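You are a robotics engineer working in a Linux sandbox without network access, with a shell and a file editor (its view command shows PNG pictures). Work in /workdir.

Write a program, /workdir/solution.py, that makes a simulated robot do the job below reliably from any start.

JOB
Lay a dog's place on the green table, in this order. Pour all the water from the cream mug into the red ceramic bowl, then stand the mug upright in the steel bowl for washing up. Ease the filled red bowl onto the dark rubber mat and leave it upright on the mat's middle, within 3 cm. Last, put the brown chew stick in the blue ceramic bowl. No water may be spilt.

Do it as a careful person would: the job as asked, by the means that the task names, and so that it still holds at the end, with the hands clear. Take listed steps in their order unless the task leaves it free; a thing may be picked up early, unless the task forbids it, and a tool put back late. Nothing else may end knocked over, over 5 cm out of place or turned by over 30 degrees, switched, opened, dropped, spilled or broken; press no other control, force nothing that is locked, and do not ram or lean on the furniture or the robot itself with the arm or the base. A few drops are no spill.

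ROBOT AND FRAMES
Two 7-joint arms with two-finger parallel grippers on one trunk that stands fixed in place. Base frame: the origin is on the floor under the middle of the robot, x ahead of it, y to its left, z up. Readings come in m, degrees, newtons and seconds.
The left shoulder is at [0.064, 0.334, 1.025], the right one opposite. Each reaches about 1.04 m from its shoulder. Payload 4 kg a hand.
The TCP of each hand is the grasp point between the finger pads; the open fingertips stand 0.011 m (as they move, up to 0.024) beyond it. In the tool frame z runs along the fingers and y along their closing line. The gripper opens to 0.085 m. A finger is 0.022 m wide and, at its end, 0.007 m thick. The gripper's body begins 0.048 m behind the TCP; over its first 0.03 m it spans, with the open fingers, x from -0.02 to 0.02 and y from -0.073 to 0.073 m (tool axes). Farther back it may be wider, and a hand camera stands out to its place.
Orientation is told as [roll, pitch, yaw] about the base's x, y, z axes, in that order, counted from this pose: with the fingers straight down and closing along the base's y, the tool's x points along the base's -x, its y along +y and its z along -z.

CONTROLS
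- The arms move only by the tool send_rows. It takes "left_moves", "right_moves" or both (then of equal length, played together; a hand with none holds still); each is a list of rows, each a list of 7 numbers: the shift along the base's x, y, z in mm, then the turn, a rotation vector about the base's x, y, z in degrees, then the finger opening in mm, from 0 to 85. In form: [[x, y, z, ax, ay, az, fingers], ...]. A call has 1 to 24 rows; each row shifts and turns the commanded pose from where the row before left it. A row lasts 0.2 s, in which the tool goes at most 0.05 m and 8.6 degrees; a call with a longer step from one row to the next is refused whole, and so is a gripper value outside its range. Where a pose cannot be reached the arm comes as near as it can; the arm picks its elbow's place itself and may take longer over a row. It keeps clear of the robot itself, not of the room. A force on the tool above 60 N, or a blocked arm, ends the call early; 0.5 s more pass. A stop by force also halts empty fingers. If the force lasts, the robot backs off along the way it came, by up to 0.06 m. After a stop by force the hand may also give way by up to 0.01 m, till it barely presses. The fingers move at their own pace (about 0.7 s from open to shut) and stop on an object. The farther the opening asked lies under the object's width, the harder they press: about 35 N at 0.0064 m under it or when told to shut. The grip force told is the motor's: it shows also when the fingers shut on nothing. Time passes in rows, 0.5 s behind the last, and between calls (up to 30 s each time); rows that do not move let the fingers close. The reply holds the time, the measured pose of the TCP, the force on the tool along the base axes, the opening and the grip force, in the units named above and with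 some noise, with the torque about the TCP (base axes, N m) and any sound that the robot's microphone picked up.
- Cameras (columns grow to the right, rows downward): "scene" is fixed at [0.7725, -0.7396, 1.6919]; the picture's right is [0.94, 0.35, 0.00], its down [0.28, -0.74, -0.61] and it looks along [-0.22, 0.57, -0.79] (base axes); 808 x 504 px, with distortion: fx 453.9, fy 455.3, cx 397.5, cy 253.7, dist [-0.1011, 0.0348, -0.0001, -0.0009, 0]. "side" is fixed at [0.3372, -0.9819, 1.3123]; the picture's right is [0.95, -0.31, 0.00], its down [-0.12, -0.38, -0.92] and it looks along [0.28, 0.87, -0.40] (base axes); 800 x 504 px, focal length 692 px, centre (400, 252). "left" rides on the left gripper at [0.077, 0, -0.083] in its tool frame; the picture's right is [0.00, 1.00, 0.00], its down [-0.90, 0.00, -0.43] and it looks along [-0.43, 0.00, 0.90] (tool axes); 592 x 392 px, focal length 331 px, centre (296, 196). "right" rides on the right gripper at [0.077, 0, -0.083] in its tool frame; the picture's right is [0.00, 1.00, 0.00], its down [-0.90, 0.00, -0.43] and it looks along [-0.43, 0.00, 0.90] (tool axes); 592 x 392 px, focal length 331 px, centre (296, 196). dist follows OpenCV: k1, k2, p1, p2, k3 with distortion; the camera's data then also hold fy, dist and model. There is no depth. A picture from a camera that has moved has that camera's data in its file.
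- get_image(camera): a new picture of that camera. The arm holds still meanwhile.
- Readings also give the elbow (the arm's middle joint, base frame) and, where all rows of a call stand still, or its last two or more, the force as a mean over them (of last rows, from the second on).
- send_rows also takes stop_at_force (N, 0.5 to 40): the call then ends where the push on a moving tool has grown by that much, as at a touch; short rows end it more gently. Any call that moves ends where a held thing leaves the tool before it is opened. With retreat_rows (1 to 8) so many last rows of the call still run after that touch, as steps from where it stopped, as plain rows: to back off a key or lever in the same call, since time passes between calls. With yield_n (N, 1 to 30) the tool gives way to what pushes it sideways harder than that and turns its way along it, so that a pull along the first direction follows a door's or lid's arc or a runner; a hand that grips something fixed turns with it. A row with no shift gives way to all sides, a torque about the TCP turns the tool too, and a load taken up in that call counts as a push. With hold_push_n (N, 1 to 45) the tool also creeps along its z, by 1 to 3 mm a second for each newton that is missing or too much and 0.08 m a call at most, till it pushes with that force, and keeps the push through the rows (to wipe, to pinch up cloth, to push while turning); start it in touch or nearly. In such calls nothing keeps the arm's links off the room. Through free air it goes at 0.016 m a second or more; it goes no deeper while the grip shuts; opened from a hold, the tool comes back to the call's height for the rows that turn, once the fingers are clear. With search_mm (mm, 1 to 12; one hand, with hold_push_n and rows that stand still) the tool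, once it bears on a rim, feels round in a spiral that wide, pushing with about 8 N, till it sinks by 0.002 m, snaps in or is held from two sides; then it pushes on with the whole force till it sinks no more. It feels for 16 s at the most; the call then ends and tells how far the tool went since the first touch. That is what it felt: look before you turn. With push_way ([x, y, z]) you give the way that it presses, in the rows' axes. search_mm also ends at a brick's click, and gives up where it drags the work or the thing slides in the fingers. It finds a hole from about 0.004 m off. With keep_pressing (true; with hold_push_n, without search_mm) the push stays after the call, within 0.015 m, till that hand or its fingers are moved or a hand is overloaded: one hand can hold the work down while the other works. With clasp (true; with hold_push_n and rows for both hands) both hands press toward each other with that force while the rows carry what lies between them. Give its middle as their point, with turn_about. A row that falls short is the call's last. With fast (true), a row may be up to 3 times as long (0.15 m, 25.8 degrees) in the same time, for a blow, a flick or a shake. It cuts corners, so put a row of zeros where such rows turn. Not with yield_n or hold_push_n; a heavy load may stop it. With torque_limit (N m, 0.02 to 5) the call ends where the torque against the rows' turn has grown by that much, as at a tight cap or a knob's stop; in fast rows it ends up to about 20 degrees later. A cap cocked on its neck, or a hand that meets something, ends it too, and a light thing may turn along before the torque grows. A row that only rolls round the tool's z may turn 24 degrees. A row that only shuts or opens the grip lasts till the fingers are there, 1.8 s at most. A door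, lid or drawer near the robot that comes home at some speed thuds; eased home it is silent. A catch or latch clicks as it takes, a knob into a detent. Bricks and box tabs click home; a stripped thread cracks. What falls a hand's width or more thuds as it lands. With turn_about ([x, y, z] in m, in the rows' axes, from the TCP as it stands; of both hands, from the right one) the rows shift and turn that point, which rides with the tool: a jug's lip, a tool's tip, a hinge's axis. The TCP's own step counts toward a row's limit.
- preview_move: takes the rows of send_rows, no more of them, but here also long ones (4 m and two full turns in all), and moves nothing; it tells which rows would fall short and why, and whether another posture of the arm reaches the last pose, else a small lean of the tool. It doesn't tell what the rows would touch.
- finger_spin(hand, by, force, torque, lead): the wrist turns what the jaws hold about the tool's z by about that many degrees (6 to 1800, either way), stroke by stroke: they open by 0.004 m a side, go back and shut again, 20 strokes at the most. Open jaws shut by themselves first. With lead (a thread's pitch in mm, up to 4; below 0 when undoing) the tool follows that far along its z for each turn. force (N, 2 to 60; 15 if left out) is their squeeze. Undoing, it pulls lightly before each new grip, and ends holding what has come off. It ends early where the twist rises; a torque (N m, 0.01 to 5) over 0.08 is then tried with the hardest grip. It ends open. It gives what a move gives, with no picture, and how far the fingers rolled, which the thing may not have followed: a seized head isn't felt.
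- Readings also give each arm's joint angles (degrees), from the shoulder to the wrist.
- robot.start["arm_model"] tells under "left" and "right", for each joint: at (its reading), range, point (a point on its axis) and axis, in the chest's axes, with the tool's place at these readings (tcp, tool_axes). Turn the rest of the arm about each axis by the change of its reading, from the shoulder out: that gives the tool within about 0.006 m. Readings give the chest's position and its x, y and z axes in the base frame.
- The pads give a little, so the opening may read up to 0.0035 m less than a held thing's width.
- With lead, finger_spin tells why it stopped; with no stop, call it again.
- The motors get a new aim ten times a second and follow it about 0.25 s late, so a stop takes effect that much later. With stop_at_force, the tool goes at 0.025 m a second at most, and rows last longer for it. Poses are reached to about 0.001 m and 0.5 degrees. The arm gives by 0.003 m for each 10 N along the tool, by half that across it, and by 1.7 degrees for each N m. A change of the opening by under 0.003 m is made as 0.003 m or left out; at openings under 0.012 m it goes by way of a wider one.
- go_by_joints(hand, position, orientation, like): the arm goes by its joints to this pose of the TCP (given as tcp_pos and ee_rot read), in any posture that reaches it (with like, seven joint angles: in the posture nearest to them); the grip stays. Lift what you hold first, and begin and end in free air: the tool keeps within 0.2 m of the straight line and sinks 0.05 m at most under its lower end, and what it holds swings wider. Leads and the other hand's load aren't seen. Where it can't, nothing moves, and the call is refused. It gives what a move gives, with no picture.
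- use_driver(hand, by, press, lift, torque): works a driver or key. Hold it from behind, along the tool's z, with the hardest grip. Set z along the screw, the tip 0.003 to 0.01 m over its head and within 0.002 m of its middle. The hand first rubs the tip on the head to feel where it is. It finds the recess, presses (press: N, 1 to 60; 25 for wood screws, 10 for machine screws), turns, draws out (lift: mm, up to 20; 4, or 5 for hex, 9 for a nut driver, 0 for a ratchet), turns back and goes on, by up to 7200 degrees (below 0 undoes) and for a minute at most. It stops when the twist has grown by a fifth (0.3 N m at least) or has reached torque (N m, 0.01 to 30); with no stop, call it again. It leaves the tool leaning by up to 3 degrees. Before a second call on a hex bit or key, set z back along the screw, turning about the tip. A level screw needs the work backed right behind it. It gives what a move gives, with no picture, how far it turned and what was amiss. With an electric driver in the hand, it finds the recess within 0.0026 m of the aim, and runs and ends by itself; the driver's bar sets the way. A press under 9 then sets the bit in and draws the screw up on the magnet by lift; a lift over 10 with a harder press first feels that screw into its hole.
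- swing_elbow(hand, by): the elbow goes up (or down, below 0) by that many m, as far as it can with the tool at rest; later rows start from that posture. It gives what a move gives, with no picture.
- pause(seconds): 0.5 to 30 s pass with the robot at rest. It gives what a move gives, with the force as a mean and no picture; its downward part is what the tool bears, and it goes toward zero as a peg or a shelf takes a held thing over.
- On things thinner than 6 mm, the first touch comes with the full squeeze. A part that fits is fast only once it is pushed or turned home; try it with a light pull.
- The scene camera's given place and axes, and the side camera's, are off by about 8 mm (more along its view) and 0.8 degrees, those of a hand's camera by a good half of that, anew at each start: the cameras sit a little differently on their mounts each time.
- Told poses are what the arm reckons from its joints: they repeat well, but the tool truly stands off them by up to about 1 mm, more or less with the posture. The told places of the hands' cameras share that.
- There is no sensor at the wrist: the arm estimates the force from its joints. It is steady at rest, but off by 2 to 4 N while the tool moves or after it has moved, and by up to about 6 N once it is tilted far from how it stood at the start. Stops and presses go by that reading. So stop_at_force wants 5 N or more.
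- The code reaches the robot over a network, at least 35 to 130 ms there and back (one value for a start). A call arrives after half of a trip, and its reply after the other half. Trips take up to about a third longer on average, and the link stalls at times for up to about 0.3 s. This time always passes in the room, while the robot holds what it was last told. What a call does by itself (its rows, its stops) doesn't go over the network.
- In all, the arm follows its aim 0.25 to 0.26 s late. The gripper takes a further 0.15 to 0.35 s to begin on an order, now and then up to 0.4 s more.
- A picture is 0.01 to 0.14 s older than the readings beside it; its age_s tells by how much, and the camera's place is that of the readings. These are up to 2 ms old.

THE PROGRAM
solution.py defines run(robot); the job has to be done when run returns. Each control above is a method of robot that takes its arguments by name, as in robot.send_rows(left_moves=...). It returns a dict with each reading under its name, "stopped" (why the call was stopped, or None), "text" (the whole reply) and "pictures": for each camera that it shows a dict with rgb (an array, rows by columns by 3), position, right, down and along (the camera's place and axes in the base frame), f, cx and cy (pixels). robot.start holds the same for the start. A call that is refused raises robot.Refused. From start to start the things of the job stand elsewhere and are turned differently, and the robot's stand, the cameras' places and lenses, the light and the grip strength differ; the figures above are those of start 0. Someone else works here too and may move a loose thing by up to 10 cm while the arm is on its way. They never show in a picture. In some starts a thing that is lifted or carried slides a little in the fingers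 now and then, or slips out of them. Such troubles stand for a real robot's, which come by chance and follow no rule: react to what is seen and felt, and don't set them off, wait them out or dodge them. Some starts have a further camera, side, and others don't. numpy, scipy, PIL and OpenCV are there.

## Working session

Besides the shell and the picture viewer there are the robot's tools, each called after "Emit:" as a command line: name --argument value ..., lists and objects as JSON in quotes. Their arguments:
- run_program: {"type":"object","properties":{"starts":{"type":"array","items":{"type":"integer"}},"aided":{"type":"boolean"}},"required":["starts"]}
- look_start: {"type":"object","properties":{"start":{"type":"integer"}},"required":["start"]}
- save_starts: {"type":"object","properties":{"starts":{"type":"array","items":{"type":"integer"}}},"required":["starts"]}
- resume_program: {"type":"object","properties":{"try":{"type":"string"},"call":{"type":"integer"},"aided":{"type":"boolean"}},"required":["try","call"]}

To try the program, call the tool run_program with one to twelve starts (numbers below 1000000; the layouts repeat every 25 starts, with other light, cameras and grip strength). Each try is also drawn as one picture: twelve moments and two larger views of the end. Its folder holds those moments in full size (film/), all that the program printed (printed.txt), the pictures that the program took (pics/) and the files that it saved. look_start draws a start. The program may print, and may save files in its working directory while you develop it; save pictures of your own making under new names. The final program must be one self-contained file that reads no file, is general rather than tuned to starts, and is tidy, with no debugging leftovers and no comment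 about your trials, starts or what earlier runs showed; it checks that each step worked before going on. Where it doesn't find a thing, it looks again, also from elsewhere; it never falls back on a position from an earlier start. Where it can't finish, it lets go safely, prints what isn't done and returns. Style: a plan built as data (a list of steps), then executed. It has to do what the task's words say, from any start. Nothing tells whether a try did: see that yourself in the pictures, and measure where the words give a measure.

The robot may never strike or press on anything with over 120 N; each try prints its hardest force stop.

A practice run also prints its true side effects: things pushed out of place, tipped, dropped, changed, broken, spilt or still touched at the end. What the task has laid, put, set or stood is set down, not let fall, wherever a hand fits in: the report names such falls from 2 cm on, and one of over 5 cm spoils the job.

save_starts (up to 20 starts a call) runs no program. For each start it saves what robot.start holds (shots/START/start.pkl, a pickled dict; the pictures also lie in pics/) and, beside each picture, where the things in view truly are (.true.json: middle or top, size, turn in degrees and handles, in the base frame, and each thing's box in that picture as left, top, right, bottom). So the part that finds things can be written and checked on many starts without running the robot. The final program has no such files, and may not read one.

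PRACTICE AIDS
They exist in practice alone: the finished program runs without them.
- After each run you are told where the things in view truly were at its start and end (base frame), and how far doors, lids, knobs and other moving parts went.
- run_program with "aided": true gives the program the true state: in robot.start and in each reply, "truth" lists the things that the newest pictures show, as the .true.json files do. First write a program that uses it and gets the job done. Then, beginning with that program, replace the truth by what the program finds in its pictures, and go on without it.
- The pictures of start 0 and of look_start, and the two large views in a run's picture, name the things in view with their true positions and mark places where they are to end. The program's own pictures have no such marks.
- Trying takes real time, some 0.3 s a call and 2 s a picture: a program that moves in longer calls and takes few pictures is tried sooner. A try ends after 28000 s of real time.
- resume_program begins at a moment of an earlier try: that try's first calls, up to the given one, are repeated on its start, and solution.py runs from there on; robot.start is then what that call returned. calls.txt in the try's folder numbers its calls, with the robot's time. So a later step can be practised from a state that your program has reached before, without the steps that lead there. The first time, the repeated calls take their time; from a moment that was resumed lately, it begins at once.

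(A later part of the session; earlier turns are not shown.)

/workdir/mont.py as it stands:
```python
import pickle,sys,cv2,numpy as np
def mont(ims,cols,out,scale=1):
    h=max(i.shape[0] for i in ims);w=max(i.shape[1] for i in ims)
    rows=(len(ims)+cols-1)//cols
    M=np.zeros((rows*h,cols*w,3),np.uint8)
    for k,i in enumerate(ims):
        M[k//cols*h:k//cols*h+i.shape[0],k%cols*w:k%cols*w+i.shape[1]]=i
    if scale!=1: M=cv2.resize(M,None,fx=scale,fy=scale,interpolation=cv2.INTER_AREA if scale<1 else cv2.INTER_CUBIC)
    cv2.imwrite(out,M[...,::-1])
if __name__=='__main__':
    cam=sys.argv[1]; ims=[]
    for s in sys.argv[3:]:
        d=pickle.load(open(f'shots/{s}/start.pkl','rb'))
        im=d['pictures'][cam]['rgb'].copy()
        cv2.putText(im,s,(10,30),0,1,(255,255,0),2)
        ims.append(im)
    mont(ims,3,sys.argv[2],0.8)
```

```bash
cd /workdir && cat dev/p1_see.py
```

```text
# ---------------------------------------------------------------- seeing

def ramp(values, low, high):
    return np.clip((values - low) / (high - low), 0, 1)


def chroma(rgb):
    """The logarithms of red over green and of blue over green."""
    logs = np.log(rgb + 4)
    return logs[..., [0, 2]] - logs[..., [1]]


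def white_point(rgb):
    """The chroma that grey things have in a camera."""
    values = chroma(cv2.blur(rgb.astype(np.float32), (5, 5)))[rgb.mean(axis=2) > 25]
    white = np.zeros(2, np.float32)
    for _ in range(4):
        near = values[np.linalg.norm(values - white, axis=1) < 0.08]
        white = np.median(near, axis=0) if len(near) else white
    return white


def colour_maps(rgb, white):
    """For each colour, how surely (0 to 1) each pixel has it; and the logarithm of its light."""
    red, blue = np.moveaxis(chroma(rgb) - white, -1, 0)
    hue = np.degrees(np.arctan2(-blue, red))
    strength = np.hypot(red, blue)
    glare = ramp(rgb[..., 1] / max(np.percentile(rgb[..., 1], 99.97), 190), 0.80, 0.89)
    grey = 1 - ramp(strength, 0.07, 0.13)
    cream = np.maximum(ramp(strength, 0.05, 0.09) * ramp(hue, 42, 54) * ramp(hue, 110, 95), glare)
    return {
        "green": ramp(-red, 0.04, 0.10) * ramp(-blue, -0.04, 0.02),
        "grey": grey,
        "cream": cream,
        "steel": np.maximum(grey, cream),
        "brown": ramp(strength, 0.15, 0.27) * ramp(hue, 18, 26) * ramp(hue, 66, 56),
        "red": ramp(red, 0.25, 0.50) * ramp(hue, 24, 16),
        "blue": ramp(blue, 0.08, 0.20),
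        "light": np.log(rgb[..., 1] + 4),
    }


class Camera:
    """A camera as it stood for one picture. mount is how it sits off its told place, and is learnt as we go."""

    def __init__(self, name, picture, mount):
        self.name, self.mount = name, mount
        self.told = np.eye(4)
        self.told[:3] = np.column_stack([picture[key] for key in ("right", "down", "along", "position")])
        self.focal = np.array([picture["f"], picture.get("fy", picture["f"])])
        self.centre = np.array([picture["cx"], picture["cy"]]) - 0.5
        self.distortion = np.asarray(picture.get("dist", np.zeros(5)), float)

    def pose(self, mount=None):
        return self.told @ nudge(self.mount if mount is None else mount)

    @property
    def eye(self):
        return self.pose()[:3, 3]

    def project(self, points, mount=None):
        pose = self.pose(mount)
        local = (points - pose[:3, 3]) @ pose[:3, :3]
        flat = np.clip(local[..., :2] / np.maximum(local[..., 2:], 1e-3), -2, 2)
        if self.distortion.any():
            k1, k2, p1, p2, k3 = self.distortion
            x, y = flat[..., 0], flat[..., 1]
            r2 = x * x + y * y
            scale = np.maximum(1 + r2 * (k1 + r2 * (k2 + r2 * k3)), 0.7)
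            flat = np.stack([x * scale + 2 * p1 * x * y + p2 * (r2 + 2 * x * x),
                             y * scale + p1 * (r2 + 2 * y * y) + 2 * p2 * x * y], axis=-1)
        return self.centre + self.focal * flat

    def pixel_size(self, point):
        return distance(point, self.eye) / self.focal[0]


class View:
    """One picture, its colours, and the pixels that are clear of the robot and its load."""

    def __init__(self, camera, rgb, white):
        self.camera, self.white = camera, white
        self.rgb = cv2.GaussianBlur(rgb.astype(np.float32), (0, 0), 0.8)
        self.colours = colour_maps(self.rgb, white)
        self.clear = np.ones(self.rgb.shape[:2], np.float32)

    def without(self, points):
        """The clear pixels, less what the hull of the points covers."""
        hull = cv2.convexHull(np.round(self.camera.project(points)).astype(np.int32))
        return cv2.fillConvexPoly(self.clear.copy(), hull, 0)

    def hide(self, balls):
        """Mark what balls (x, y, z, radius) cover as not seen."""
        eye, along = self.camera.eye, self.camera.pose()[:3, 2]
        for *centre, radius in balls:
            if (centre - eye) @ along > radius:
                across = np.linalg.svd((centre - eye)[None])[2][1:]
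                self.clear = self.without(centre + ring(radius, count=16)[:, :2] @ across)

    def sample(self, image, points):
        """The image's values at a two-dimensional array of points in the room."""
        pixels = self.camera.project(points).astype(np.float32)
        return cv2.remap(image, pixels[..., 0], pixels[..., 1], cv2.INTER_LINEAR)


@dataclass(frozen=True)
class Shape:
    """A thing's outline: points of its top and foot with their outward normals, and how it is searched."""
    colour: str
    height: float
    top: np.ndarray
    foot: np.ndarray
    normals: np.ndarray
    inset: float
    step: float
    yaws: tuple = (0.0,)

    def hull(self, margin):
        """Points around the thing, in its own frame."""
        return np.r_[at_height(self.top + margin * self.normals, self.height),
                     at_height(self.foot + margin * self.normals, 0.0)]

    def outline(self, places, eye, lift=0.0):
        """The silhouette from the eye at places (x, y, yaw), laid into the plane of the thing's top."""
        cos, sin = heading(places[:, 2]).T
        turned = np.array([[cos, sin], [-sin, cos]]).transpose(2, 0, 1)
        top, foot = (points @ turned + places[:, None, :2] for points in (self.top, self.foot))
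        normals = self.normals @ turned
        above = eye[2] - TABLE_Z - lift
        foot = eye[:2] + (foot - eye[:2]) * (above - self.height) / above
        on_top = ((top - foot) * normals).sum(axis=-1) >= 0
        return np.where(on_top[..., None], top, foot), normals, on_top


def round_shape(colour, vessel, mirror=False):
    """A mirroring vessel's outside shows the table, so that only its rim counts."""
    normals = ring(1.0, count=48)[:, :2]
    foot = 0.0 if mirror else vessel.foot_radius
    return Shape(colour, vessel.height, vessel.radius * normals, foot * normals, normals, 0.005, 0.005)


def box_shape(colour, size, counts, inset, step):
    points, normals = [], []
    for axis, sign in product((0, 1), (-1, 1)):
        for part in np.linspace(-0.45, 0.45, counts[axis]) * (0.5 if counts[axis] < 5 else 1):
            normal = sign * np.eye(2)[axis]
            points.append(normal * size[axis] / 2 + np.eye(2)[1 - axis] * part * size[1 - axis])
            normals.append(normal)
    points = np.array(points)
    return Shape(colour, size[2], points, points, np.array(normals), inset, step, tuple(np.arange(0.0, 180, 5)))


SHAPES = {
    "steel bowl": round_shape("steel", VESSELS["steel bowl"], mirror=True),
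    "blue bowl": round_shape("blue", VESSELS["blue bowl"]),
    "mat": box_shape("grey", MAT_SIZE, (10, 12), 0.010, 0.010),
    "red bowl": round_shape("red", BOWL),
    "mug": round_shape("cream", MUG),
    "stick": box_shape("brown", STICK_SIZE, (4, 12), 0.005, 0.004),
}


def outline_scores(view, shape, centres, lift=0.0):
    """For each yaw and centre: how well the outline has the thing's colour inside and another outside."""
    z, cell = TABLE_Z + lift + shape.height, 0.002
    low, high = centres.min(axis=(0, 1)) - 0.19, centres.max(axis=(0, 1)) + 0.19
    plane = at_height(grid(low, high, cell), z)
    colour, clear = view.sample(view.colours[shape.colour], plane), view.sample(view.clear, plane)

    def cells(points):
        index = np.clip(np.round((points - low) / cell).astype(int), 0, np.array(colour.shape) - 1)
        return index[..., 0], index[..., 1]

    span = 2 * int(np.abs(shape.top).max(axis=0).min() / cell) + 1
    likely = cv2.blur(colour, (span, span))[cells(centres)] > 0.08
    scores = np.zeros((len(shape.yaws), *likely.shape))
    for index, yaw in enumerate(shape.yaws):
        points, normals, _ = shape.outline(at_height(centres[likely], yaw), view.camera.eye, lift)
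        inner, outer = cells(points - normals * shape.inset), cells(points + normals * (shape.inset + 0.001))
        match = colour[inner] * (1 - colour[outer])
        scores[index][likely] = (clear[inner] * clear[outer] * (match - 0.25)).mean(axis=1) / 0.75
    return scores


def edge_offsets(view, colour, points, normals, reach):
    """How far along their normals the picture's edges lie from the points, and how plain each edge is."""
    unit = view.camera.pixel_size(points.mean(axis=0)) / 3
    count, band = int(reach / unit) + 1, 7
    along = np.arange(-count - band - 4, count + band + 5) * unit
    line = points[:, None] + along[:, None] * normals[:, None]
    sums = np.cumsum(view.sample(view.colours[colour], line), axis=1)
    inner = (sums[:, band:-band] - sums[:, :-2 * band]) / band
    outer = (sums[:, 2 * band:] - sums[:, band:-band]) / band
    contrast = (inner - outer)[:, 4:-4]
    change = np.linalg.norm(np.gradient(np.sqrt(view.sample(view.rgb, line)), axis=1), axis=2)
    rows = np.arange(len(points))[:, None]
    window = contrast.argmax(axis=1)[:, None] + band + 4 + np.arange(-4, 5)
    peak = np.take_along_axis(window, change[rows, window].argmax(axis=1)[:, None], axis=1) + np.arange(-2, 3)
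    weights = change[rows, peak] - change[rows, peak].min(axis=1, keepdims=True) + 1e-6
    clear = view.sample(view.clear, line)[rows, window].min(axis=1) > 0.99
    return (along[peak] * weights).sum(axis=1) / weights.sum(axis=1), ramp(contrast.max(axis=1), 0.25, 0.6) * clear


@dataclass
class Sighting:
    """A thing's outline fitted to one picture."""
    camera: Camera
    place: np.ndarray
    z: float
    spread: float
    share: float

    def __post_init__(self):
        middle = np.r_[self.place[:2], self.z]
        self.pixel = self.camera.project(middle)
        self.weight = self.camera.pixel_size(middle) / np.hypot(self.spread, 0.0004)


def fit_outline(view, shape, place, lift=0.0):
    """Fit the outline to the edges near a place; None if too little of it is there."""
    place, z, swell = np.array(place, float), TABLE_Z + lift + shape.height, 0.0
    pixel = view.camera.pixel_size(np.r_[place[:2], z])
    turns = len(shape.yaws) > 1
    for reach in (1.5 * shape.step, 0.003, 0.0015):
        points, normals, on_top = (part[0] for part in shape.outline(place[None], view.camera.eye, lift))
        offsets, plain = edge_offsets(view, shape.colour, at_height(points + swell * normals, z),
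                                      at_height(normals, 0.0), reach + pixel)
        arms = points - place[:2]
        swing = np.radians(arms[:, 0] * normals[:, 1] - arms[:, 1] * normals[:, 0]) * turns
        design = np.column_stack([normals, swing, np.ones(len(points))])
        restraint = np.diag([0.01, 0.01, 1e-8, 1.0])
        misses = offsets - np.median(offsets)
        for tolerance in np.geomspace(reach, 0.0004, 6) + 0.6 * pixel:
            weights = plain * np.where(on_top, 1.0, 0.3) / (1 + (misses / tolerance) ** 2) ** 2
            square = design.T @ (design * weights[:, None]) + restraint
            change = np.linalg.solve(square, design.T @ (weights * offsets) - [0, 0, 0, swell])
            misses = offsets - design @ change
        place, swell = place + change[:3], swell + change[3]
    fitting = (plain > 0.5) & (np.abs(misses) < 0.001 + pixel)
    visible = view.sample(view.clear, at_height(points, z)[None])[0] > 0.99
    if fitting.mean() < 0.25 or fitting.sum() < 0.45 * visible.sum() or abs(swell) > 0.003 + pixel:
        return None
    looseness = np.sqrt(np.linalg.eigvalsh(np.linalg.inv(square)[:2, :2])[-1])
    return Sighting(view.camera, place, z, looseness * (pixel + 0.0004), fitting.mean())


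def sight_near(view, shape, xy, radius, lift=0.0):
    """The best fit of a shape within a radius of a spot, or None."""
    centres = grid(np.asarray(xy) - radius, np.asarray(xy) + radius + 1e-6, shape.step)
    scores = outline_scores(view, shape, centres, lift)
    yaw, i, j = np.unravel_index(scores.argmax(), scores.shape)
    return fit_outline(view, shape, (*centres[i, j], shape.yaws[yaw]), lift) if scores.max() > 0.12 else None


def sight_rim(view, place, radius, lift):
    """The mug's rim within a radius of a place, or None. It is told from its mirror image by being lighter."""
    z = TABLE_Z + lift + MUG.height
    centres = at_height(grid(place[:2] - radius, place[:2] + radius, 0.001), z).reshape(-1, 1, 3)
    inner, outer = (centres + ring(MUG.radius + offset) for offset in (-0.0022, 0.0018))
    light = view.colours["light"]
    lighter = ramp(view.sample(light, inner) - view.sample(light, outer), 0.0, 0.3)
    creamy = view.sample(view.colours["cream"], inner).mean(axis=1) > 0.5
    shares = (lighter * view.sample(view.clear, outer)).mean(axis=1) * creamy
    if shares.max() < 0.55:
        return None
    middle = centres[shares > 0.95 * shares.max(), 0].mean(axis=0)
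    return Sighting(view.camera, np.r_[middle[:2], place[2]], z, 0.001 + view.camera.pixel_size(middle), shares.max())


def search(views, shape, table):
    """Where on the table the views together see a shape best, or None."""
    centres = grid(table[0] - 0.01, table[1] + 0.01, shape.step)
    slack = np.ones((2 * int(0.012 / shape.step) + 1,) * 2, np.uint8)
    total = sum(cv2.blur(cv2.dilate(outline_scores(view, shape, centres).max(axis=0), slack), (3, 3)) for view in views)
    return centres[np.unravel_index(total.argmax(), total.shape)] if total.max() > 0.7 else None


def handle_direction(views, xy):
    """The way the mug's handle points, from where cream stands out beside the mug's body."""
    arc = np.radians(np.linspace(-50, 50, 9))
    profile = np.c_[MUG.radius + 0.033 * np.cos(arc), 0.052 + 0.033 * np.sin(arc)]
    yaws = np.arange(0.0, 360, 3)
    points = np.concatenate([xy + profile[:, :1] * heading(yaws)[:, None],
                             np.tile(TABLE_Z + profile[:, 1:], (len(yaws), 1, 1))], axis=2)
    aside = at_height(0.015 * heading(yaws + 90), 0.0)[:, None]
    total = np.zeros(len(yaws))
    for view in views:
        clear, cream = view.without(carry_points(standing(xy), SHAPES["mug"].hull(0.002))), view.colours["cream"]
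        flanks = (view.sample(cream * clear, points + aside) + view.sample(cream * clear, points - aside)) / 2
        total += (view.sample(clear, points) * (view.sample(cream, points) - 0.3 - 0.5 * flanks)).mean(axis=1)
    return yaws[sum(np.roll(total, step) for step in range(-2, 3)).argmax()]


def fit_grasp(view, edges, pivot, tool, grasp, first_reach):
    """The tool's pose in the frame of the thing that it holds, as its own camera shows it, and the share that fits.

    edges lists (colour, points, normals) in the thing's frame. The thing slides mainly in the plane
    of the finger pads, and may have turned in it by about `pivot` (radians).
    """
    marks, normals = (np.concatenate([edge[part] for edge in edges]) for part in (1, 2))
    colours = np.concatenate([[colour] * len(points) for colour, points, _ in edges])
    by_colour = {colour: colours == colour for colour, _, _ in edges}
    doubt = np.array([0.006, 0.0015, 0.006, 0.03, pivot, 0.03, 0.0007])
    eye, to_thing, slide = view.camera.eye, np.linalg.inv(grasp), np.zeros(7)

    def outline(values):
        return carry_points(tool @ nudge(values) @ to_thing, marks + values[6] * normals)

    for reach in np.geomspace(first_reach, 0.002, 3):
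        axes = (tool @ nudge(slide) @ to_thing)[:3, :3]
        points, outward = outline(slide), normals @ axes.T
        offsets, plain = np.hstack([edge_offsets(view, colour, points[own], outward[own], reach)
                                    for colour, own in by_colour.items()])
        planes = np.cross(points + offsets[:, None] * outward - eye, np.cross(axes[:, 2], outward))
        planes /= np.linalg.norm(planes, axis=1, keepdims=True)

        def gaps(values):
            return ((outline(values) - eye) * planes).sum(axis=1)

        def misses(values):
            scaled = gaps(values) / (reach / 4)
            return np.r_[plain * scaled / np.sqrt(1 + scaled ** 2) * reach / 0.002, values / doubt]

        slide = least_squares(misses, slide, x_scale=doubt, max_nfev=30).x
    fitting = (plain > 0.5) & (np.abs(gaps(slide)) < 0.001)
    visible = view.sample(view.clear, points[None])[0] > 0.99
    return grasp @ np.linalg.inv(nudge(slide)), fitting.sum() / max(visible.sum(), 17)


def mug_shows_water(view, mug):
    """Whether the bottom of the mug at this pose looks grey, as under water, rather than brownish."""
    bottom = carry_points(mug, np.array([ring(radius, MUG.floor, 24) for radius in (0.006, 0.012, 0.018)]))
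    red, blue = chroma(np.median(view.sample(view.rgb, bottom), axis=(0, 1))) - view.white
    return red - blue < 0.17


def from_above(views):
    """The side camera sees the table at too flat an angle to tell where it is bare and where it ends."""
    return [view for view in views if view.camera.name != "side"]


def table_outline(views):
    """The green top's near right and far left corners, or None."""
    cell = 0.005
    centres = grid((0.1, -0.9), (1.4, 1.0), cell)
    plane = at_height(centres, TABLE_Z)
    green = np.max([view.sample(view.colours["green"] * view.clear, plane) for view in views], axis=0)
    mask = cv2.morphologyEx((cv2.blur(green, (3, 3)) > 0.6).astype(np.uint8), cv2.MORPH_OPEN, np.ones((7, 7), np.uint8))
    count, labels, stats, _ = cv2.connectedComponentsWithStats(mask)
    if count < 2 or stats[1:, cv2.CC_STAT_AREA].max() * cell ** 2 < 0.05:
        return None
    top = labels == 1 + stats[1:, cv2.CC_STAT_AREA].argmax()
    rows, columns = (np.flatnonzero(top.sum(axis=axis) * cell > 0.12) for axis in (1, 0))
    if not len(rows) or not len(columns):
        return None
    return np.array([centres[rows[0], columns[0]] - 0.008, centres[rows[-1], columns[-1]] + 0.008])


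class Clutter:
    """Whatever else stands on the table: the part of it that no view shows bare and no known thing explains."""
    CELL, OVERHANG, TOP = 0.005, 0.022, TABLE_Z + 0.18

    def __init__(self, table, views=(), hulls=()):
        self.corner = table[0] + 0.02
        plane = at_height(grid(self.corner, table[1] - 0.02, self.CELL), TABLE_Z)
        covered, bare = np.zeros((2, *plane.shape[:2]), np.uint8)
        for view in views:
            seen = view.sample(np.min([view.clear, *map(view.without, hulls)], axis=0), plane) > 0.9
            green = cv2.blur(view.sample(view.colours["green"], plane), (3, 3)) > 0.5
            covered, bare = covered | (seen & ~green), bare | (seen & green)
        for hull in hulls:
            cells = ((hull[:, :2] - self.corner) / self.CELL).astype(np.int32)
            cv2.fillConvexPoly(bare, cv2.convexHull(np.ascontiguousarray(cells[:, ::-1])), 1)
        smallest = cv2.getStructuringElement(cv2.MORPH_ELLIPSE, (11, 11))
        mask = cv2.morphologyEx(covered & (1 - bare), cv2.MORPH_OPEN, smallest, borderValue=0)
        self.gaps = np.minimum(cv2.distanceTransform(1 - mask, cv2.DIST_L2, 5) * self.CELL, 1.0)

    def beside(self, xy):
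        """How far spots lie from it."""
        cells = (xy - self.corner) / self.CELL
        index = np.clip(np.round(cells), 0, np.array(self.gaps.shape) - 1).astype(int)
        outside = np.linalg.norm(cells - index, axis=-1) * self.CELL
        return np.hypot(self.gaps[index[..., 0], index[..., 1]], outside) - self.OVERHANG


class Eyes:
    """Keeps track of where the things are, and learns from them how each camera sits on its mount.

    A place is (x, y, yaw). A stay is the list of sightings of a thing while it has not moved.
    Until the table is seen, the space in front of the robot stands in for it.
    """

    def __init__(self, start):
        self.whites = {camera: white_point(picture["rgb"]) for camera, picture in start["pictures"].items()}
        self.mounts = {camera: np.zeros(6) for camera in self.whites}
        self.fixed_cameras = [camera for camera in self.whites if camera not in HANDS]
        self.places, self.stays, self.past_stays = {}, {}, []
        self.table = np.array([(0.25, -0.6), (0.9, 0.6)])
        self.clutter = Clutter(self.table)

    def view(self, camera, picture):
        return View(Camera(camera, picture, self.mounts[camera]), picture["rgb"], self.whites[camera])

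    def lift(self, name, xy):
        """How high above the table a thing rests at a spot."""
        home = HOMES.get(name)
        at_home = home and home.support in self.places and distance(xy[:2], self.places[home.support][:2]) < home.reach
        return home.lift if at_home else 0.0

    def pose(self, name):
        place = self.places[name]
        return standing(place, self.lift(name, place), place[2])

    def sight(self, name, views, place, radius):
        """The sightings of a thing within a radius of a place."""
        lift = self.lift(name, place)
        sightings = [sight_rim(view, place, min(radius, 0.03), lift) if name == "mug" and lift
                     else sight_near(view, SHAPES[name], place[:2], radius, lift) for view in views]
        return [seen for seen in sightings if seen]

    def forget(self, name):
        """End the stay of a thing that has left its place."""
        if len(self.stays.get(name, ())) > 1:
            self.past_stays.append(self.stays[name])
        self.stays[name] = []

    def note(self, name, sightings):
        """Take in new sightings of a thing; they replace older ones from the same viewpoints."""
        surest = min(sightings, key=lambda seen: seen.spread)
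        if name not in self.places or distance(surest.place[:2], self.places[name][:2]) > 0.003 + 5 * surest.spread:
            self.forget(name)
            self.places[name] = np.r_[surest.place[:2], self.places.get(name, surest.place)[2]]
        if name not in VESSELS and (surest.share > 0.6 or not self.stays[name]):
            self.places[name][2] += wrap(surest.place[2] - self.places[name][2], 180)
        for seen in sightings:
            kept = [old for old in self.stays[name] if distance(old.camera.eye, seen.camera.eye) > 0.005]
            self.stays[name] = kept + [seen]

    def calibrate(self):
        """Fit the cameras' mounts and the things' places to all sightings together."""
        names = [name for name, stay in self.stays.items() if stay]
        stays = [self.stays[name] for name in names] + self.past_stays[:8]
        if not stays:
            return
        doubt = np.array([[0.004] * 3 + [0.008] * 3 if camera in HANDS else [0.010] * 3 + [0.014] * 3
                          for camera in self.mounts])
        by_camera = {}
        for index, stay in enumerate(stays):
            for seen in stay:
                by_camera.setdefault(seen.camera, []).append((index, seen.z, *seen.pixel, seen.weight))
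        by_camera = {camera: np.array(rows) for camera, rows in by_camera.items()}

        def split(values):
            return dict(zip(self.mounts, values[:doubt.size].reshape(-1, 6))), values[doubt.size:].reshape(-1, 2)

        def misses(values):
            mounts, spots = split(values)
            parts = [values[:doubt.size] / doubt.ravel()]
            for camera, rows in by_camera.items():
                pixels = camera.project(np.c_[spots[rows[:, 0].astype(int)], rows[:, 1]], mounts[camera.name])
                parts.append(np.arcsinh((pixels - rows[:, 2:4]) * rows[:, 4:]).ravel())
            return np.concatenate(parts)

        guess = np.r_[np.ravel(list(self.mounts.values())),
                      np.ravel([np.median([seen.place[:2] for seen in stay], axis=0) for stay in stays])]
        mounts, spots = split(least_squares(misses, guess, x_scale=0.005, ftol=1e-4, max_nfev=40).x)
        for camera, mount in mounts.items():
            self.mounts[camera][:] = mount
        for name, spot in zip(names, spots):
            self.places[name][:2] = spot

    def locate(self, name, views):
        """Sightings of a thing: where it last was, else anywhere on the table, else where it belongs."""
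        if name in self.places:
            sightings = self.sight(name, views, self.places[name], 0.012)
            if sum(seen.share for seen in sightings) > 0.7:
                return sightings
        support = self.places.get(HOMES[name].support) if name in HOMES else None
        for spot in (search(views, SHAPES[name], self.table), support):
            if spot is not None and (sightings := self.sight(name, views, np.r_[spot[:2], 0.0], 0.03)):
                return sightings
        return []

    def see_table(self, views):
        outline = table_outline(from_above(views))
        self.table = self.table if outline is None else outline

    def survey(self, views):
        """Find the table and everything on it; return the names of the things that were not found."""
        self.see_table(views)
        missing = []
        for name in SHAPES:
            if sightings := self.locate(name, views):
                self.note(name, sightings)
            else:
                missing.append(name)
                self.forget(name)
                self.places.pop(name, None)
        self.calibrate()
        self.see_table(views)
        if "mug" in self.places and not self.lift("mug", self.places["mug"]):
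            self.places["mug"][2] = handle_direction(views, self.places["mug"][:2])
        hulls = [carry_points(self.pose(name), SHAPES[name].hull(0.008)) for name in self.places]
        self.clutter = Clutter(self.table, from_above(views), hulls)
        return missing

    def follow(self, name, view):
        """Find a thing again near its place; tell whether the view shows it."""
        place = self.places[name]
        for radius, swing, share in ((0.012, 20, 0.25), (0.13, 90, 0.45)):
            sightings = [seen for seen in self.sight(name, [view], place, radius) if seen.share >= share
                         and (name in VESSELS or abs(wrap(seen.place[2] - place[2], 180)) <= swing)]
            if sightings:
                self.note(name, sightings)
                self.calibrate()
                return True
        return False
```

```bash
cd /workdir && cat dev/p2_plan.py; cat pv.py; python3 pv.py 3 0.9 38_50111:33,37,46,47,56,59
```

```text
# ---------------------------------------------------------------- rehearsing motions

WRIST = np.array([0.0, 0.0, -0.31, 1.0])    # in the tool frame
EASY_REACH, FULL_REACH = 0.70, 0.73         # from the shoulder to the wrist


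class Arm:
    """Kinematics of one arm, for many postures at once."""

    def __init__(self, start, hand):
        model = start["arm_model"][hand]
        chest, origin = np.array(start["chest axes"]).T, np.array(start["chest position"])
        self.hand = hand
        self.zero = np.radians(model["at"])
        self.low, self.high = np.radians(model["range"]).T
        self.points = np.array(model["point"]) @ chest.T + origin
        self.axes = np.array(model["axis"]) @ chest.T
        self.axes /= np.linalg.norm(self.axes, axis=1, keepdims=True)
        self.cross = np.array([np.cross(np.eye(3), axis) for axis in self.axes])
        self.tcp = chest @ model["tcp"] + origin
        self.tool_axes = chest @ np.array(model["tool_axes"]).T
        self.shoulder = self.points[1]

    def frames(self, joints):
        """The tool's poses, and a point and the direction of each joint's axis."""
        count = len(joints)
        rotation, offset = np.tile(np.eye(3), (count, 1, 1)), np.zeros((count, 3))
        points, axes = np.empty((count, 7, 3)), np.empty((count, 7, 3))
        for j, cross in enumerate(self.cross):
            points[:, j] = rotation @ self.points[j] + offset
            axes[:, j] = rotation @ self.axes[j]
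            angle = (joints[:, j] - self.zero[j])[:, None, None]
            rotation = rotation @ (np.eye(3) + np.sin(angle) * cross + (1 - np.cos(angle)) * (cross @ cross))
            offset = points[:, j] - rotation @ self.points[j]
        tools = np.tile(np.eye(4), (count, 1, 1))
        tools[:, :3, :3], tools[:, :3, 3] = rotation @ self.tool_axes, rotation @ self.tcp + offset
        return tools, points, axes

    def step(self, joints, goals):
        """The least joint motion toward the goals, as the controller makes it, and the miss before it."""
        tools, points, axes = self.frames(joints)
        jacobian = np.concatenate([np.cross(axes, tools[:, None, :3, 3] - points), 0.3 * axes], axis=2)
        twist = np.cross(tools[:, :3, :3], goals[:, :3, :3], axis=1).sum(axis=2) / 2
        error = np.concatenate([goals[:, :3, 3] - tools[:, :3, 3], 0.3 * twist], axis=1)
        square = jacobian.transpose(0, 2, 1) @ jacobian + 2e-4 * np.eye(6)
        change = (jacobian @ np.linalg.solve(square, error[..., None]))[..., 0]
        change *= np.minimum(1, 0.4 / (np.abs(change).max(axis=1, keepdims=True) + 1e-9))
        return joints + change, np.linalg.norm(error, axis=1) + (np.einsum(
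            "nij,nij->n", tools[:, :3, :3], goals[:, :3, :3]) < 1)

    def drawn_in(self, pose):
        """The pose, drawn toward the shoulder as far as it takes to keep the elbow bent."""
        *away, above = (pose @ WRIST)[:3] - self.shoulder
        excess = max(0.0, 1 - np.sqrt(max(EASY_REACH ** 2 - above ** 2, 0.0)) / np.hypot(*away))
        return shift(*(-excess * np.array(away))) @ pose

    def postures(self, goals, seeds=24):
        """For each goal, the distinct elbow-up postures that reach it."""
        goals = np.repeat(goals, seeds, axis=0)
        spread = np.random.default_rng(0).uniform(-1, 1, (len(goals), 7))
        joints = np.radians([0, 40, 0, 90, 0, 0, 0] + spread * [70, 30, 90, 30, 130, 100, 130])
        for _ in range(30):
            joints, miss = self.step(joints, goals)
            joints = np.clip(wrap(joints, 2 * np.pi), self.low, self.high)
        found = []
        for group, misses in zip(joints.reshape(-1, seeds, 7), miss.reshape(-1, seeds)):
            distinct = []
            for posture in group[(misses < 1e-3) & (group[:, 1] > -0.2) & (np.abs(group[:, 2]) < 2.0)]:
                if all(np.abs(posture - other).max() > 0.35 for other in distinct):
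                    distinct.append(posture)
            found.append(distinct)
        return found


def hand_balls(opening):
    """Balls (x, y, z, radius) in the tool frame that cover the hand; the first two are the finger tips."""
    half, advance = opening / 2, 0.013 * (1 - (opening / OPEN) ** 2)
    finger = [(half + 0.003, advance + 0.002, 0.009), (half + 0.008, advance - 0.020, 0.012),
              (half + 0.018, advance - 0.040, 0.015), (half / 2 + 0.036, advance / 2 - 0.058, 0.015),
              (0.058, -0.078, 0.016)]
    body = [(0, 0, -0.078, 0.03), (0, 0, -0.115, 0.045), (0.085, 0, -0.098, 0.021),
            (0.05, 0, -0.145, 0.04), (-0.045, 0, -0.098, 0.025)]
    wrist = [(0, 0, z, 0.048) for z in (-0.16, -0.21, -0.26, -0.31)]
    return np.array([(0, side * y, z, r) for y, z, r in finger for side in (-1, 1)] + body + wrist)


def link_points(points):
    """Points along the upper arm and the forearm."""
    part = np.linspace(0, 1, 5)[None, :, None]
    return np.concatenate([points[:, [a]] * (1 - part) + points[:, [b]] * part for a, b in ((1, 3), (3, 5))], axis=1)


@dataclass
class Room:
    """What an arm has to keep clear of. Tubes stand upright: (x, y, inner radius, outer radius, top)."""
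    table: np.ndarray
    clutter: Clutter
    tubes: list
    robot_balls: np.ndarray

    def clearance(self, centres, radii):
        """The gaps of balls to the things on the table, and to what may stand or hang beyond its far and side edges."""
        (_, right), (far, left) = self.table
        x, y, z = np.moveaxis(centres, -1, 0)
        sides = [(far + 0.015 - x, 0.0), (far - 0.11 - x, 1.18 - z), (np.minimum(y - right, left - y) + 0.07, z - 0.94),
                 (self.clutter.beside(centres[..., :2]), z - Clutter.TOP)]
        for tube_x, tube_y, inner, outer, top in self.tubes:
            away = np.hypot(x - tube_x, y - tube_y)
            sides.append((np.maximum(away - outer, inner - away), z - top))
        gaps = [np.hypot(np.maximum(beside, 0), np.maximum(above, 0)) for beside, above in sides]
        return np.min(gaps, axis=0) - radii

    def free_floor(self, xy):
        """How much bare table there is round spots."""
        gaps = [(xy - self.table[0]).min(axis=-1), (self.table[1] - xy).min(axis=-1), self.clutter.beside(xy)]
        return np.min(gaps + [np.linalg.norm(xy - tube[:2], axis=-1) - tube[3] for tube in self.tubes], axis=0)


def ease(arm, room, joints, balls, load=None):
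    """How comfortable postures are: 1 is roomy, 0 is at a joint's end, stretched out or touching something.

    load holds, for each posture, balls round the held thing in the tool frame.
    """
    tools, points, _ = arm.frames(joints)
    travel = np.degrees(np.minimum(joints - arm.low, arm.high - joints))
    hand, links = carry_points(tools, balls[:, :3]), link_points(points)
    bulky = balls[:, 3] > 0.02
    column = np.array([[*arm.shoulder[:2], z, 0.07] for z in (0.78, 0.86, 0.94, 1.02)])

    def gap(centres, radii, obstacles):
        spans = np.linalg.norm(centres[:, :, None] - obstacles[:, :3], axis=-1)
        return (spans - obstacles[:, 3] - np.reshape(radii, (-1, 1))).min(axis=(1, 2))

    measures = [
        np.ones(len(joints)),
        (travel.min(axis=1) - 2) / 15,
        (np.degrees(joints[:, 3]) - 10) / 32,
        (room.clearance(hand, balls[:, 3]) / np.where(bulky, 0.025, 0.010)).min(axis=1),
        (hand[:, bulky, 2] - balls[bulky, 3] - TABLE_Z).min(axis=1) / 0.02,
        room.clearance(links, 0.055).min(axis=1) / 0.04,
        (links[:, :, 2].min(axis=1) - TABLE_Z - 0.12) / 0.05,
        (gap(hand[:, bulky], balls[bulky, 3], np.r_[room.robot_balls, column]) - 0.02) / 0.04,
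        (gap(links[:, 2:], 0.055, room.robot_balls) - 0.02) / 0.04]
    if load is not None:
        measures.append(room.clearance(carry_points(tools, load[..., :3]), load[..., 3]).min(axis=1) / 0.012)
    return np.min(measures, axis=0)


@dataclass
class Course:
    """A rehearsed motion so far: where it ends, its tightest spot, its cost and the choices made.

    grasp is the tool's pose in the frame of the thing that is taken.
    """
    arm: Arm
    joints: np.ndarray
    pose: np.ndarray
    grasp: np.ndarray
    ease: float = 1.0
    cost: float = 0.0
    choices: dict = field(default_factory=dict)

    @property
    def thing(self):
        return self.pose @ np.linalg.inv(self.grasp)

    def __getitem__(self, name):
        return self.choices[name]


def best(courses, keep):
    """The best few courses, with two postures at most for the same motion."""
    kept, seen = [], {}
    for course in sorted(courses, key=lambda c: c.cost - c.ease):
        key = (course.arm.hand, course.pose.round(3).tobytes(), course.grasp.round(3).tobytes())
        seen[key] = seen.get(key, 0) + 1
        if seen[key] <= 2:
            kept.append(course)
    return kept[:keep]


def extend(courses, room, balls, options, load=None):
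    """Rehearse each (tool poses, cost, choices) of options(course) after each course; keep the feasible ones."""
    trials = [(course, Path([course.pose, *poses]).steps(), cost, choices)
              for course in courses for poses, cost, choices in options(course)]
    if not trials:
        return []
    arm = courses[0].arm
    joints = np.array([trial[0].joints for trial in trials])
    comfort = np.array([trial[0].ease for trial in trials])
    lengths = np.array([len(trial[1]) for trial in trials])
    if load is not None:
        centres = carry_points(np.linalg.inv([trial[0].grasp for trial in trials]), load[:, :3])
        load = np.concatenate([centres, np.broadcast_to(load[:, 3:], (len(trials), len(load), 1))], axis=2)
    for index in range(lengths.max()):
        live = np.flatnonzero((comfort > 0) & (lengths > index))
        if not len(live):
            break
        goals = np.array([trials[i][1][index] for i in live])
        moved = joints[live]
        for _ in range(3):
            moved, miss = arm.step(moved, goals)
        smooth = (32 - np.degrees(np.abs(moved - joints[live]).max(axis=1))) / 14
        roomy = ease(arm, room, moved, balls, None if load is None else load[live])
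        comfort[live] = np.min([comfort[live], smooth, roomy, np.where(miss < 0.003, 1, -1)], axis=0)
        joints[live] = moved
    return [replace(course, joints=posture, pose=steps[-1], ease=margin, cost=course.cost + cost,
                    choices={**course.choices, **choices})
            for (course, steps, cost, choices), posture, margin in zip(trials, joints, comfort) if margin > 0]
# usage: pv.py cols scale dir:name,name ...
import sys,cv2,glob
from mont import mont
ims=[]
for a in sys.argv[3:]:
    d,ns=a.split(':'); r,s=d.split('_'); d=f'runs/{int(r):03d}_start{s}/pics/'
    allp=sorted(glob.glob(d+'*.png'))
    for n in ns.split(','):
        if n.startswith('-'): fs=[allp[int(n)]]
        elif '-' in n: lo,hi=map(int,n.split('-')); fs=[f for f in allp if lo<=int(f.split('/')[-1][:3])<=hi]
        else: fs=glob.glob(d+f'{int(n):03d}_*.png')
        for f in fs:
            im=cv2.imread(f)[...,::-1].copy()
            if im.shape[1]>600: im=cv2.resize(im,(592,int(im.shape[0]*592/im.shape[1])),interpolation=cv2.INTER_AREA)
            cv2.putText(im,s+' '+f.split('/')[-1][:-4],(5,18),0,0.6,(255,255,0),2); ims.append(im)
mont(ims,int(sys.argv[1]),'/workdir/v/a.png',float(sys.argv[2]))
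```

View /workdir/v/a.png

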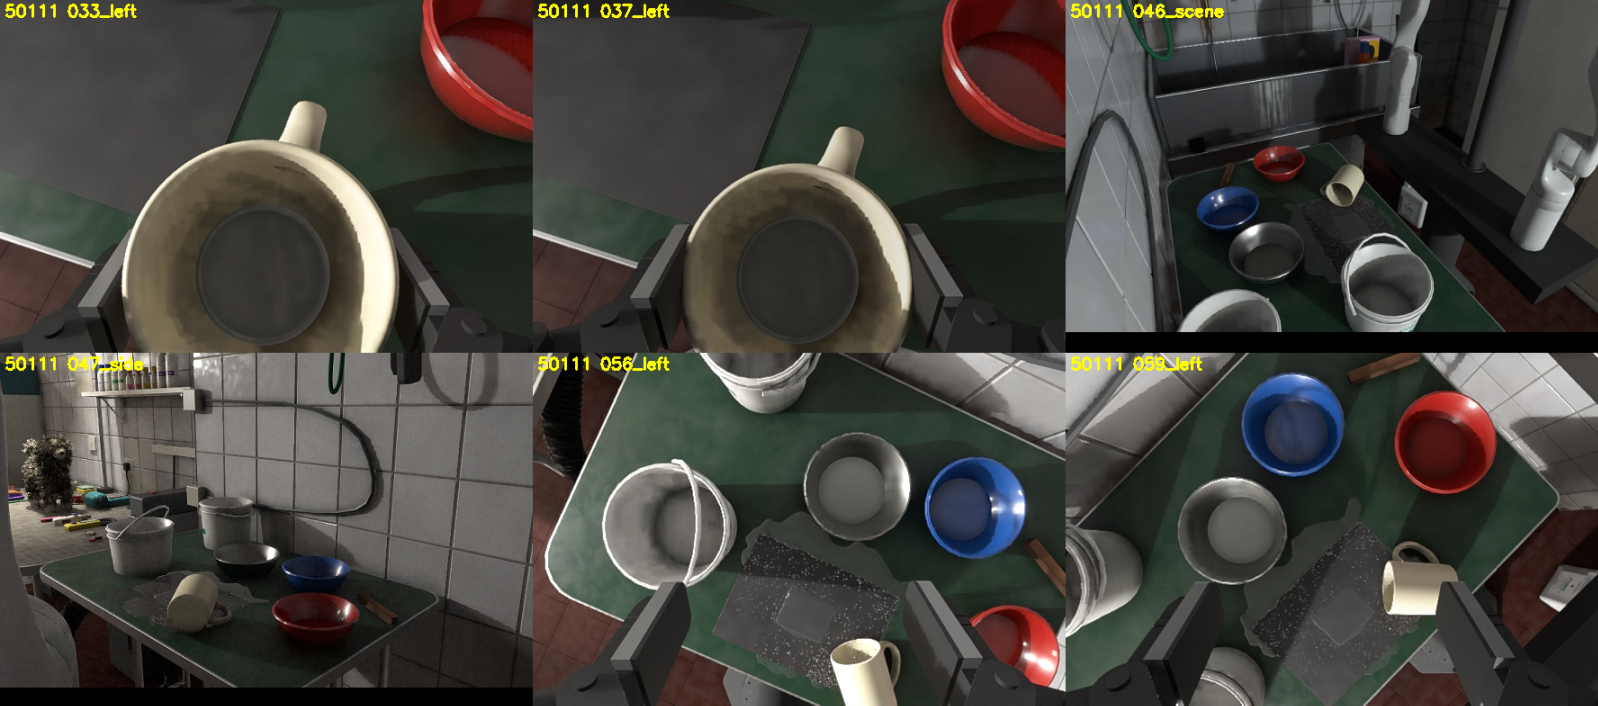

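```bash
cd /workdir && cat rp2.py; cat build.sh; ls shots | tr '\n' ' '; echo; grep -l "left the tool\|slipped out" runs/*/printed.txt | tr '\n' ' '; echo; grep -c . /dev/null; grep -H "sliding" runs/*/printed.txt | sort | uniq -c
```

```text
# offline replay of the first surveys of a clean run from its pictures
import sys,glob,json,pickle,cv2,numpy as np,importlib.util
def mod(path='/workdir/solution.py'):
    sp=importlib.util.spec_from_file_location('sol',path); m=importlib.util.module_from_spec(sp); sys.modules['sol']=m; sp.loader.exec_module(m); return m
class End(BaseException): pass
class Fake:
    class Refused(Exception): pass
    def __init__(s,run,start):
        s.start=pickle.load(open(f'shots/{start}/start.pkl','rb'))
        s.pics=[f for f in sorted(glob.glob(f'runs/{run}_start{start}/pics/*.png')) if not f.split('/')[-1].startswith('000')]
    def go_by_joints(s,hand,position,orientation,like):
        print('  gbj',hand,np.round(position,3),np.round(like))
        return {f'{hand}_tcp_pos':position,f'{hand}_ee_rot':orientation,f'{hand}_joint angles':like,'stopped':None}
    def get_image(s,camera):
        f=s.pics.pop(0); assert camera in f,(camera,f)
        p=json.load(open(f[:-4]+'.json')); p['rgb']=cv2.imread(f)[...,::-1].copy()
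        return {'pictures':{camera:p},'stopped':None}
    def send_rows(s,**k): raise End()
if __name__=='__main__':
    m=mod(); f=Fake(*sys.argv[1:3]); job=m.Job(f)
    print(json.load(open(f'shots/{sys.argv[2]}/pics/000_scene.true.json')))
    for k in range(2):
        m.survey_table(job)
        print({n:np.round(p,3).tolist() for n,p in job.eyes.places.items()},job.eyes.table)
        for hand in m.HANDS:
            a=job.ways_to_take(hand,'mug',m.mug_grasps())
            b=m.ways_to_pour(job,m.best(a,40)); c=m.ways_to_steel_bowl(job,b)
            print(hand,len(a),len(b),len(c),[(round(x.ease,2),round(x.cost,2)) for x in m.best(c,5)])
        cv2.imwrite(f'v/clut{k}.png',cv2.resize((np.clip(job.eyes.clutter.gaps,0,0.1)*2550).astype(np.uint8),None,fx=4,fy=4))
#!/bin/sh
cd /workdir
cat dev/p0_head.py dev/p1_see.py dev/p2_plan.py dev/p3_job.py > clean.py
if [ "$1" = final ]; then cp clean.py solution.py; else cat clean.py dev/devwrap.py > solution.py; fi
python3 -m py_compile solution.py
0 1 10 10013 11 11014 12 12016 13 13019 14 15 16 17 18 19 2 20 2000 20011 20101 20203 20306 20409 20512 20615 20717 20818 20920 21 21022 21124 22 23 24 3 3002 4 40020 4004 40108 40210 40313 40414 40519 40621 40700 40802 40906 41011 41122 5 5005 6 6007 7 7008 8 8010 9 9011 
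runs/015_start9/printed.txt runs/016_start15/printed.txt runs/019_start38/printed.txt runs/021_start51/printed.txt runs/022_start50/printed.txt runs/022_start51/printed.txt runs/022_start52/printed.txt runs/022_start53/printed.txt runs/022_start54/printed.txt runs/022_start55/printed.txt runs/022_start56/printed.txt runs/022_start57/printed.txt runs/029_start20818/printed.txt runs/029_start21022/printed.txt runs/033_start30004/printed.txt runs/033_start30007/printed.txt runs/038_start50111/printed.txt runs/038_start50801/printed.txt 
0
      1 runs/016_start17/printed.txt:[102]   setback: the red bowl is sliding out of the fingers
      1 runs/018_start31/printed.txt:[30]   setback: the mug is sliding out of the fingers
      1 runs/018_start33/printed.txt:[88]   setback: the red bowl is sliding out of the fingers
      1 runs/019_start18/printed.txt:[50]   setback: the mug is sliding out of the fingers
      1 runs/020_start34/printed.txt:[32]   setback: the red bowl is sliding out of the fingers
      1 runs/020_start36/printed.txt:[89]   setback: the red bowl is sliding out of the fingers
      1 runs/020_start37/printed.txt:[45]   setback: the red bowl is sliding out of the fingers
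      1 runs/020_start39/printed.txt:[44]   setback: the red bowl is sliding out of the fingers
      1 runs/021_start55/printed.txt:[98]   setback: the red bowl is sliding out of the fingers
      2 runs/026_start8010/printed.txt:  setback: the red bowl is sliding out of the fingers
      1 runs/026_start9011/printed.txt:  setback: the mug is sliding out of the fingers
      1 runs/029_start21022/printed.txt:  setback: the red bowl is sliding out of the fingers
      1 runs/029_start21124/printed.txt:  setback: the red bowl is sliding out of the fingers
      1 runs/034_start40700/printed.txt:  setback: the mug is sliding out of the fingers
      2 runs/038_start50319/printed.txt:  setback: the mug is sliding out of the fingers
      1 runs/038_start50801/printed.txt:  setback: the red bowl is sliding out of the fingers
```

Emit:
save_starts --starts '[50111,50319,50801,51017,20818,21022,30004,30007]'

```text
shots/50111: start.pkl, pics/000_scene.true.json, pics/000_right.true.json, pics/000_left.true.json, pics/000_side.true.json
shots/50319: start.pkl, pics/000_scene.true.json, pics/000_right.true.json, pics/000_left.true.json, pics/000_side.true.json
shots/50801: start.pkl, pics/000_scene.true.json, pics/000_right.true.json, pics/000_left.true.json, pics/000_side.true.json
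shots/51017: start.pkl, pics/000_scene.true.json, pics/000_right.true.json, pics/000_left.true.json, pics/000_side.true.json
shots/20818: start.pkl, pics/000_scene.true.json, pics/000_right.true.json, pics/000_left.true.json, pics/000_side.true.json
shots/21022: start.pkl, pics/000_scene.true.json, pics/000_right.true.json, pics/000_left.true.json, pics/000_side.true.json
shots/30004: start.pkl, pics/000_scene.true.json, pics/000_right.true.json, pics/000_left.true.json, pics/000_side.true.json
shots/30007: start.pkl, pics/000_scene.true.json, pics/000_right.true.json, pics/000_left.true.json, pics/000_side.true.json
```

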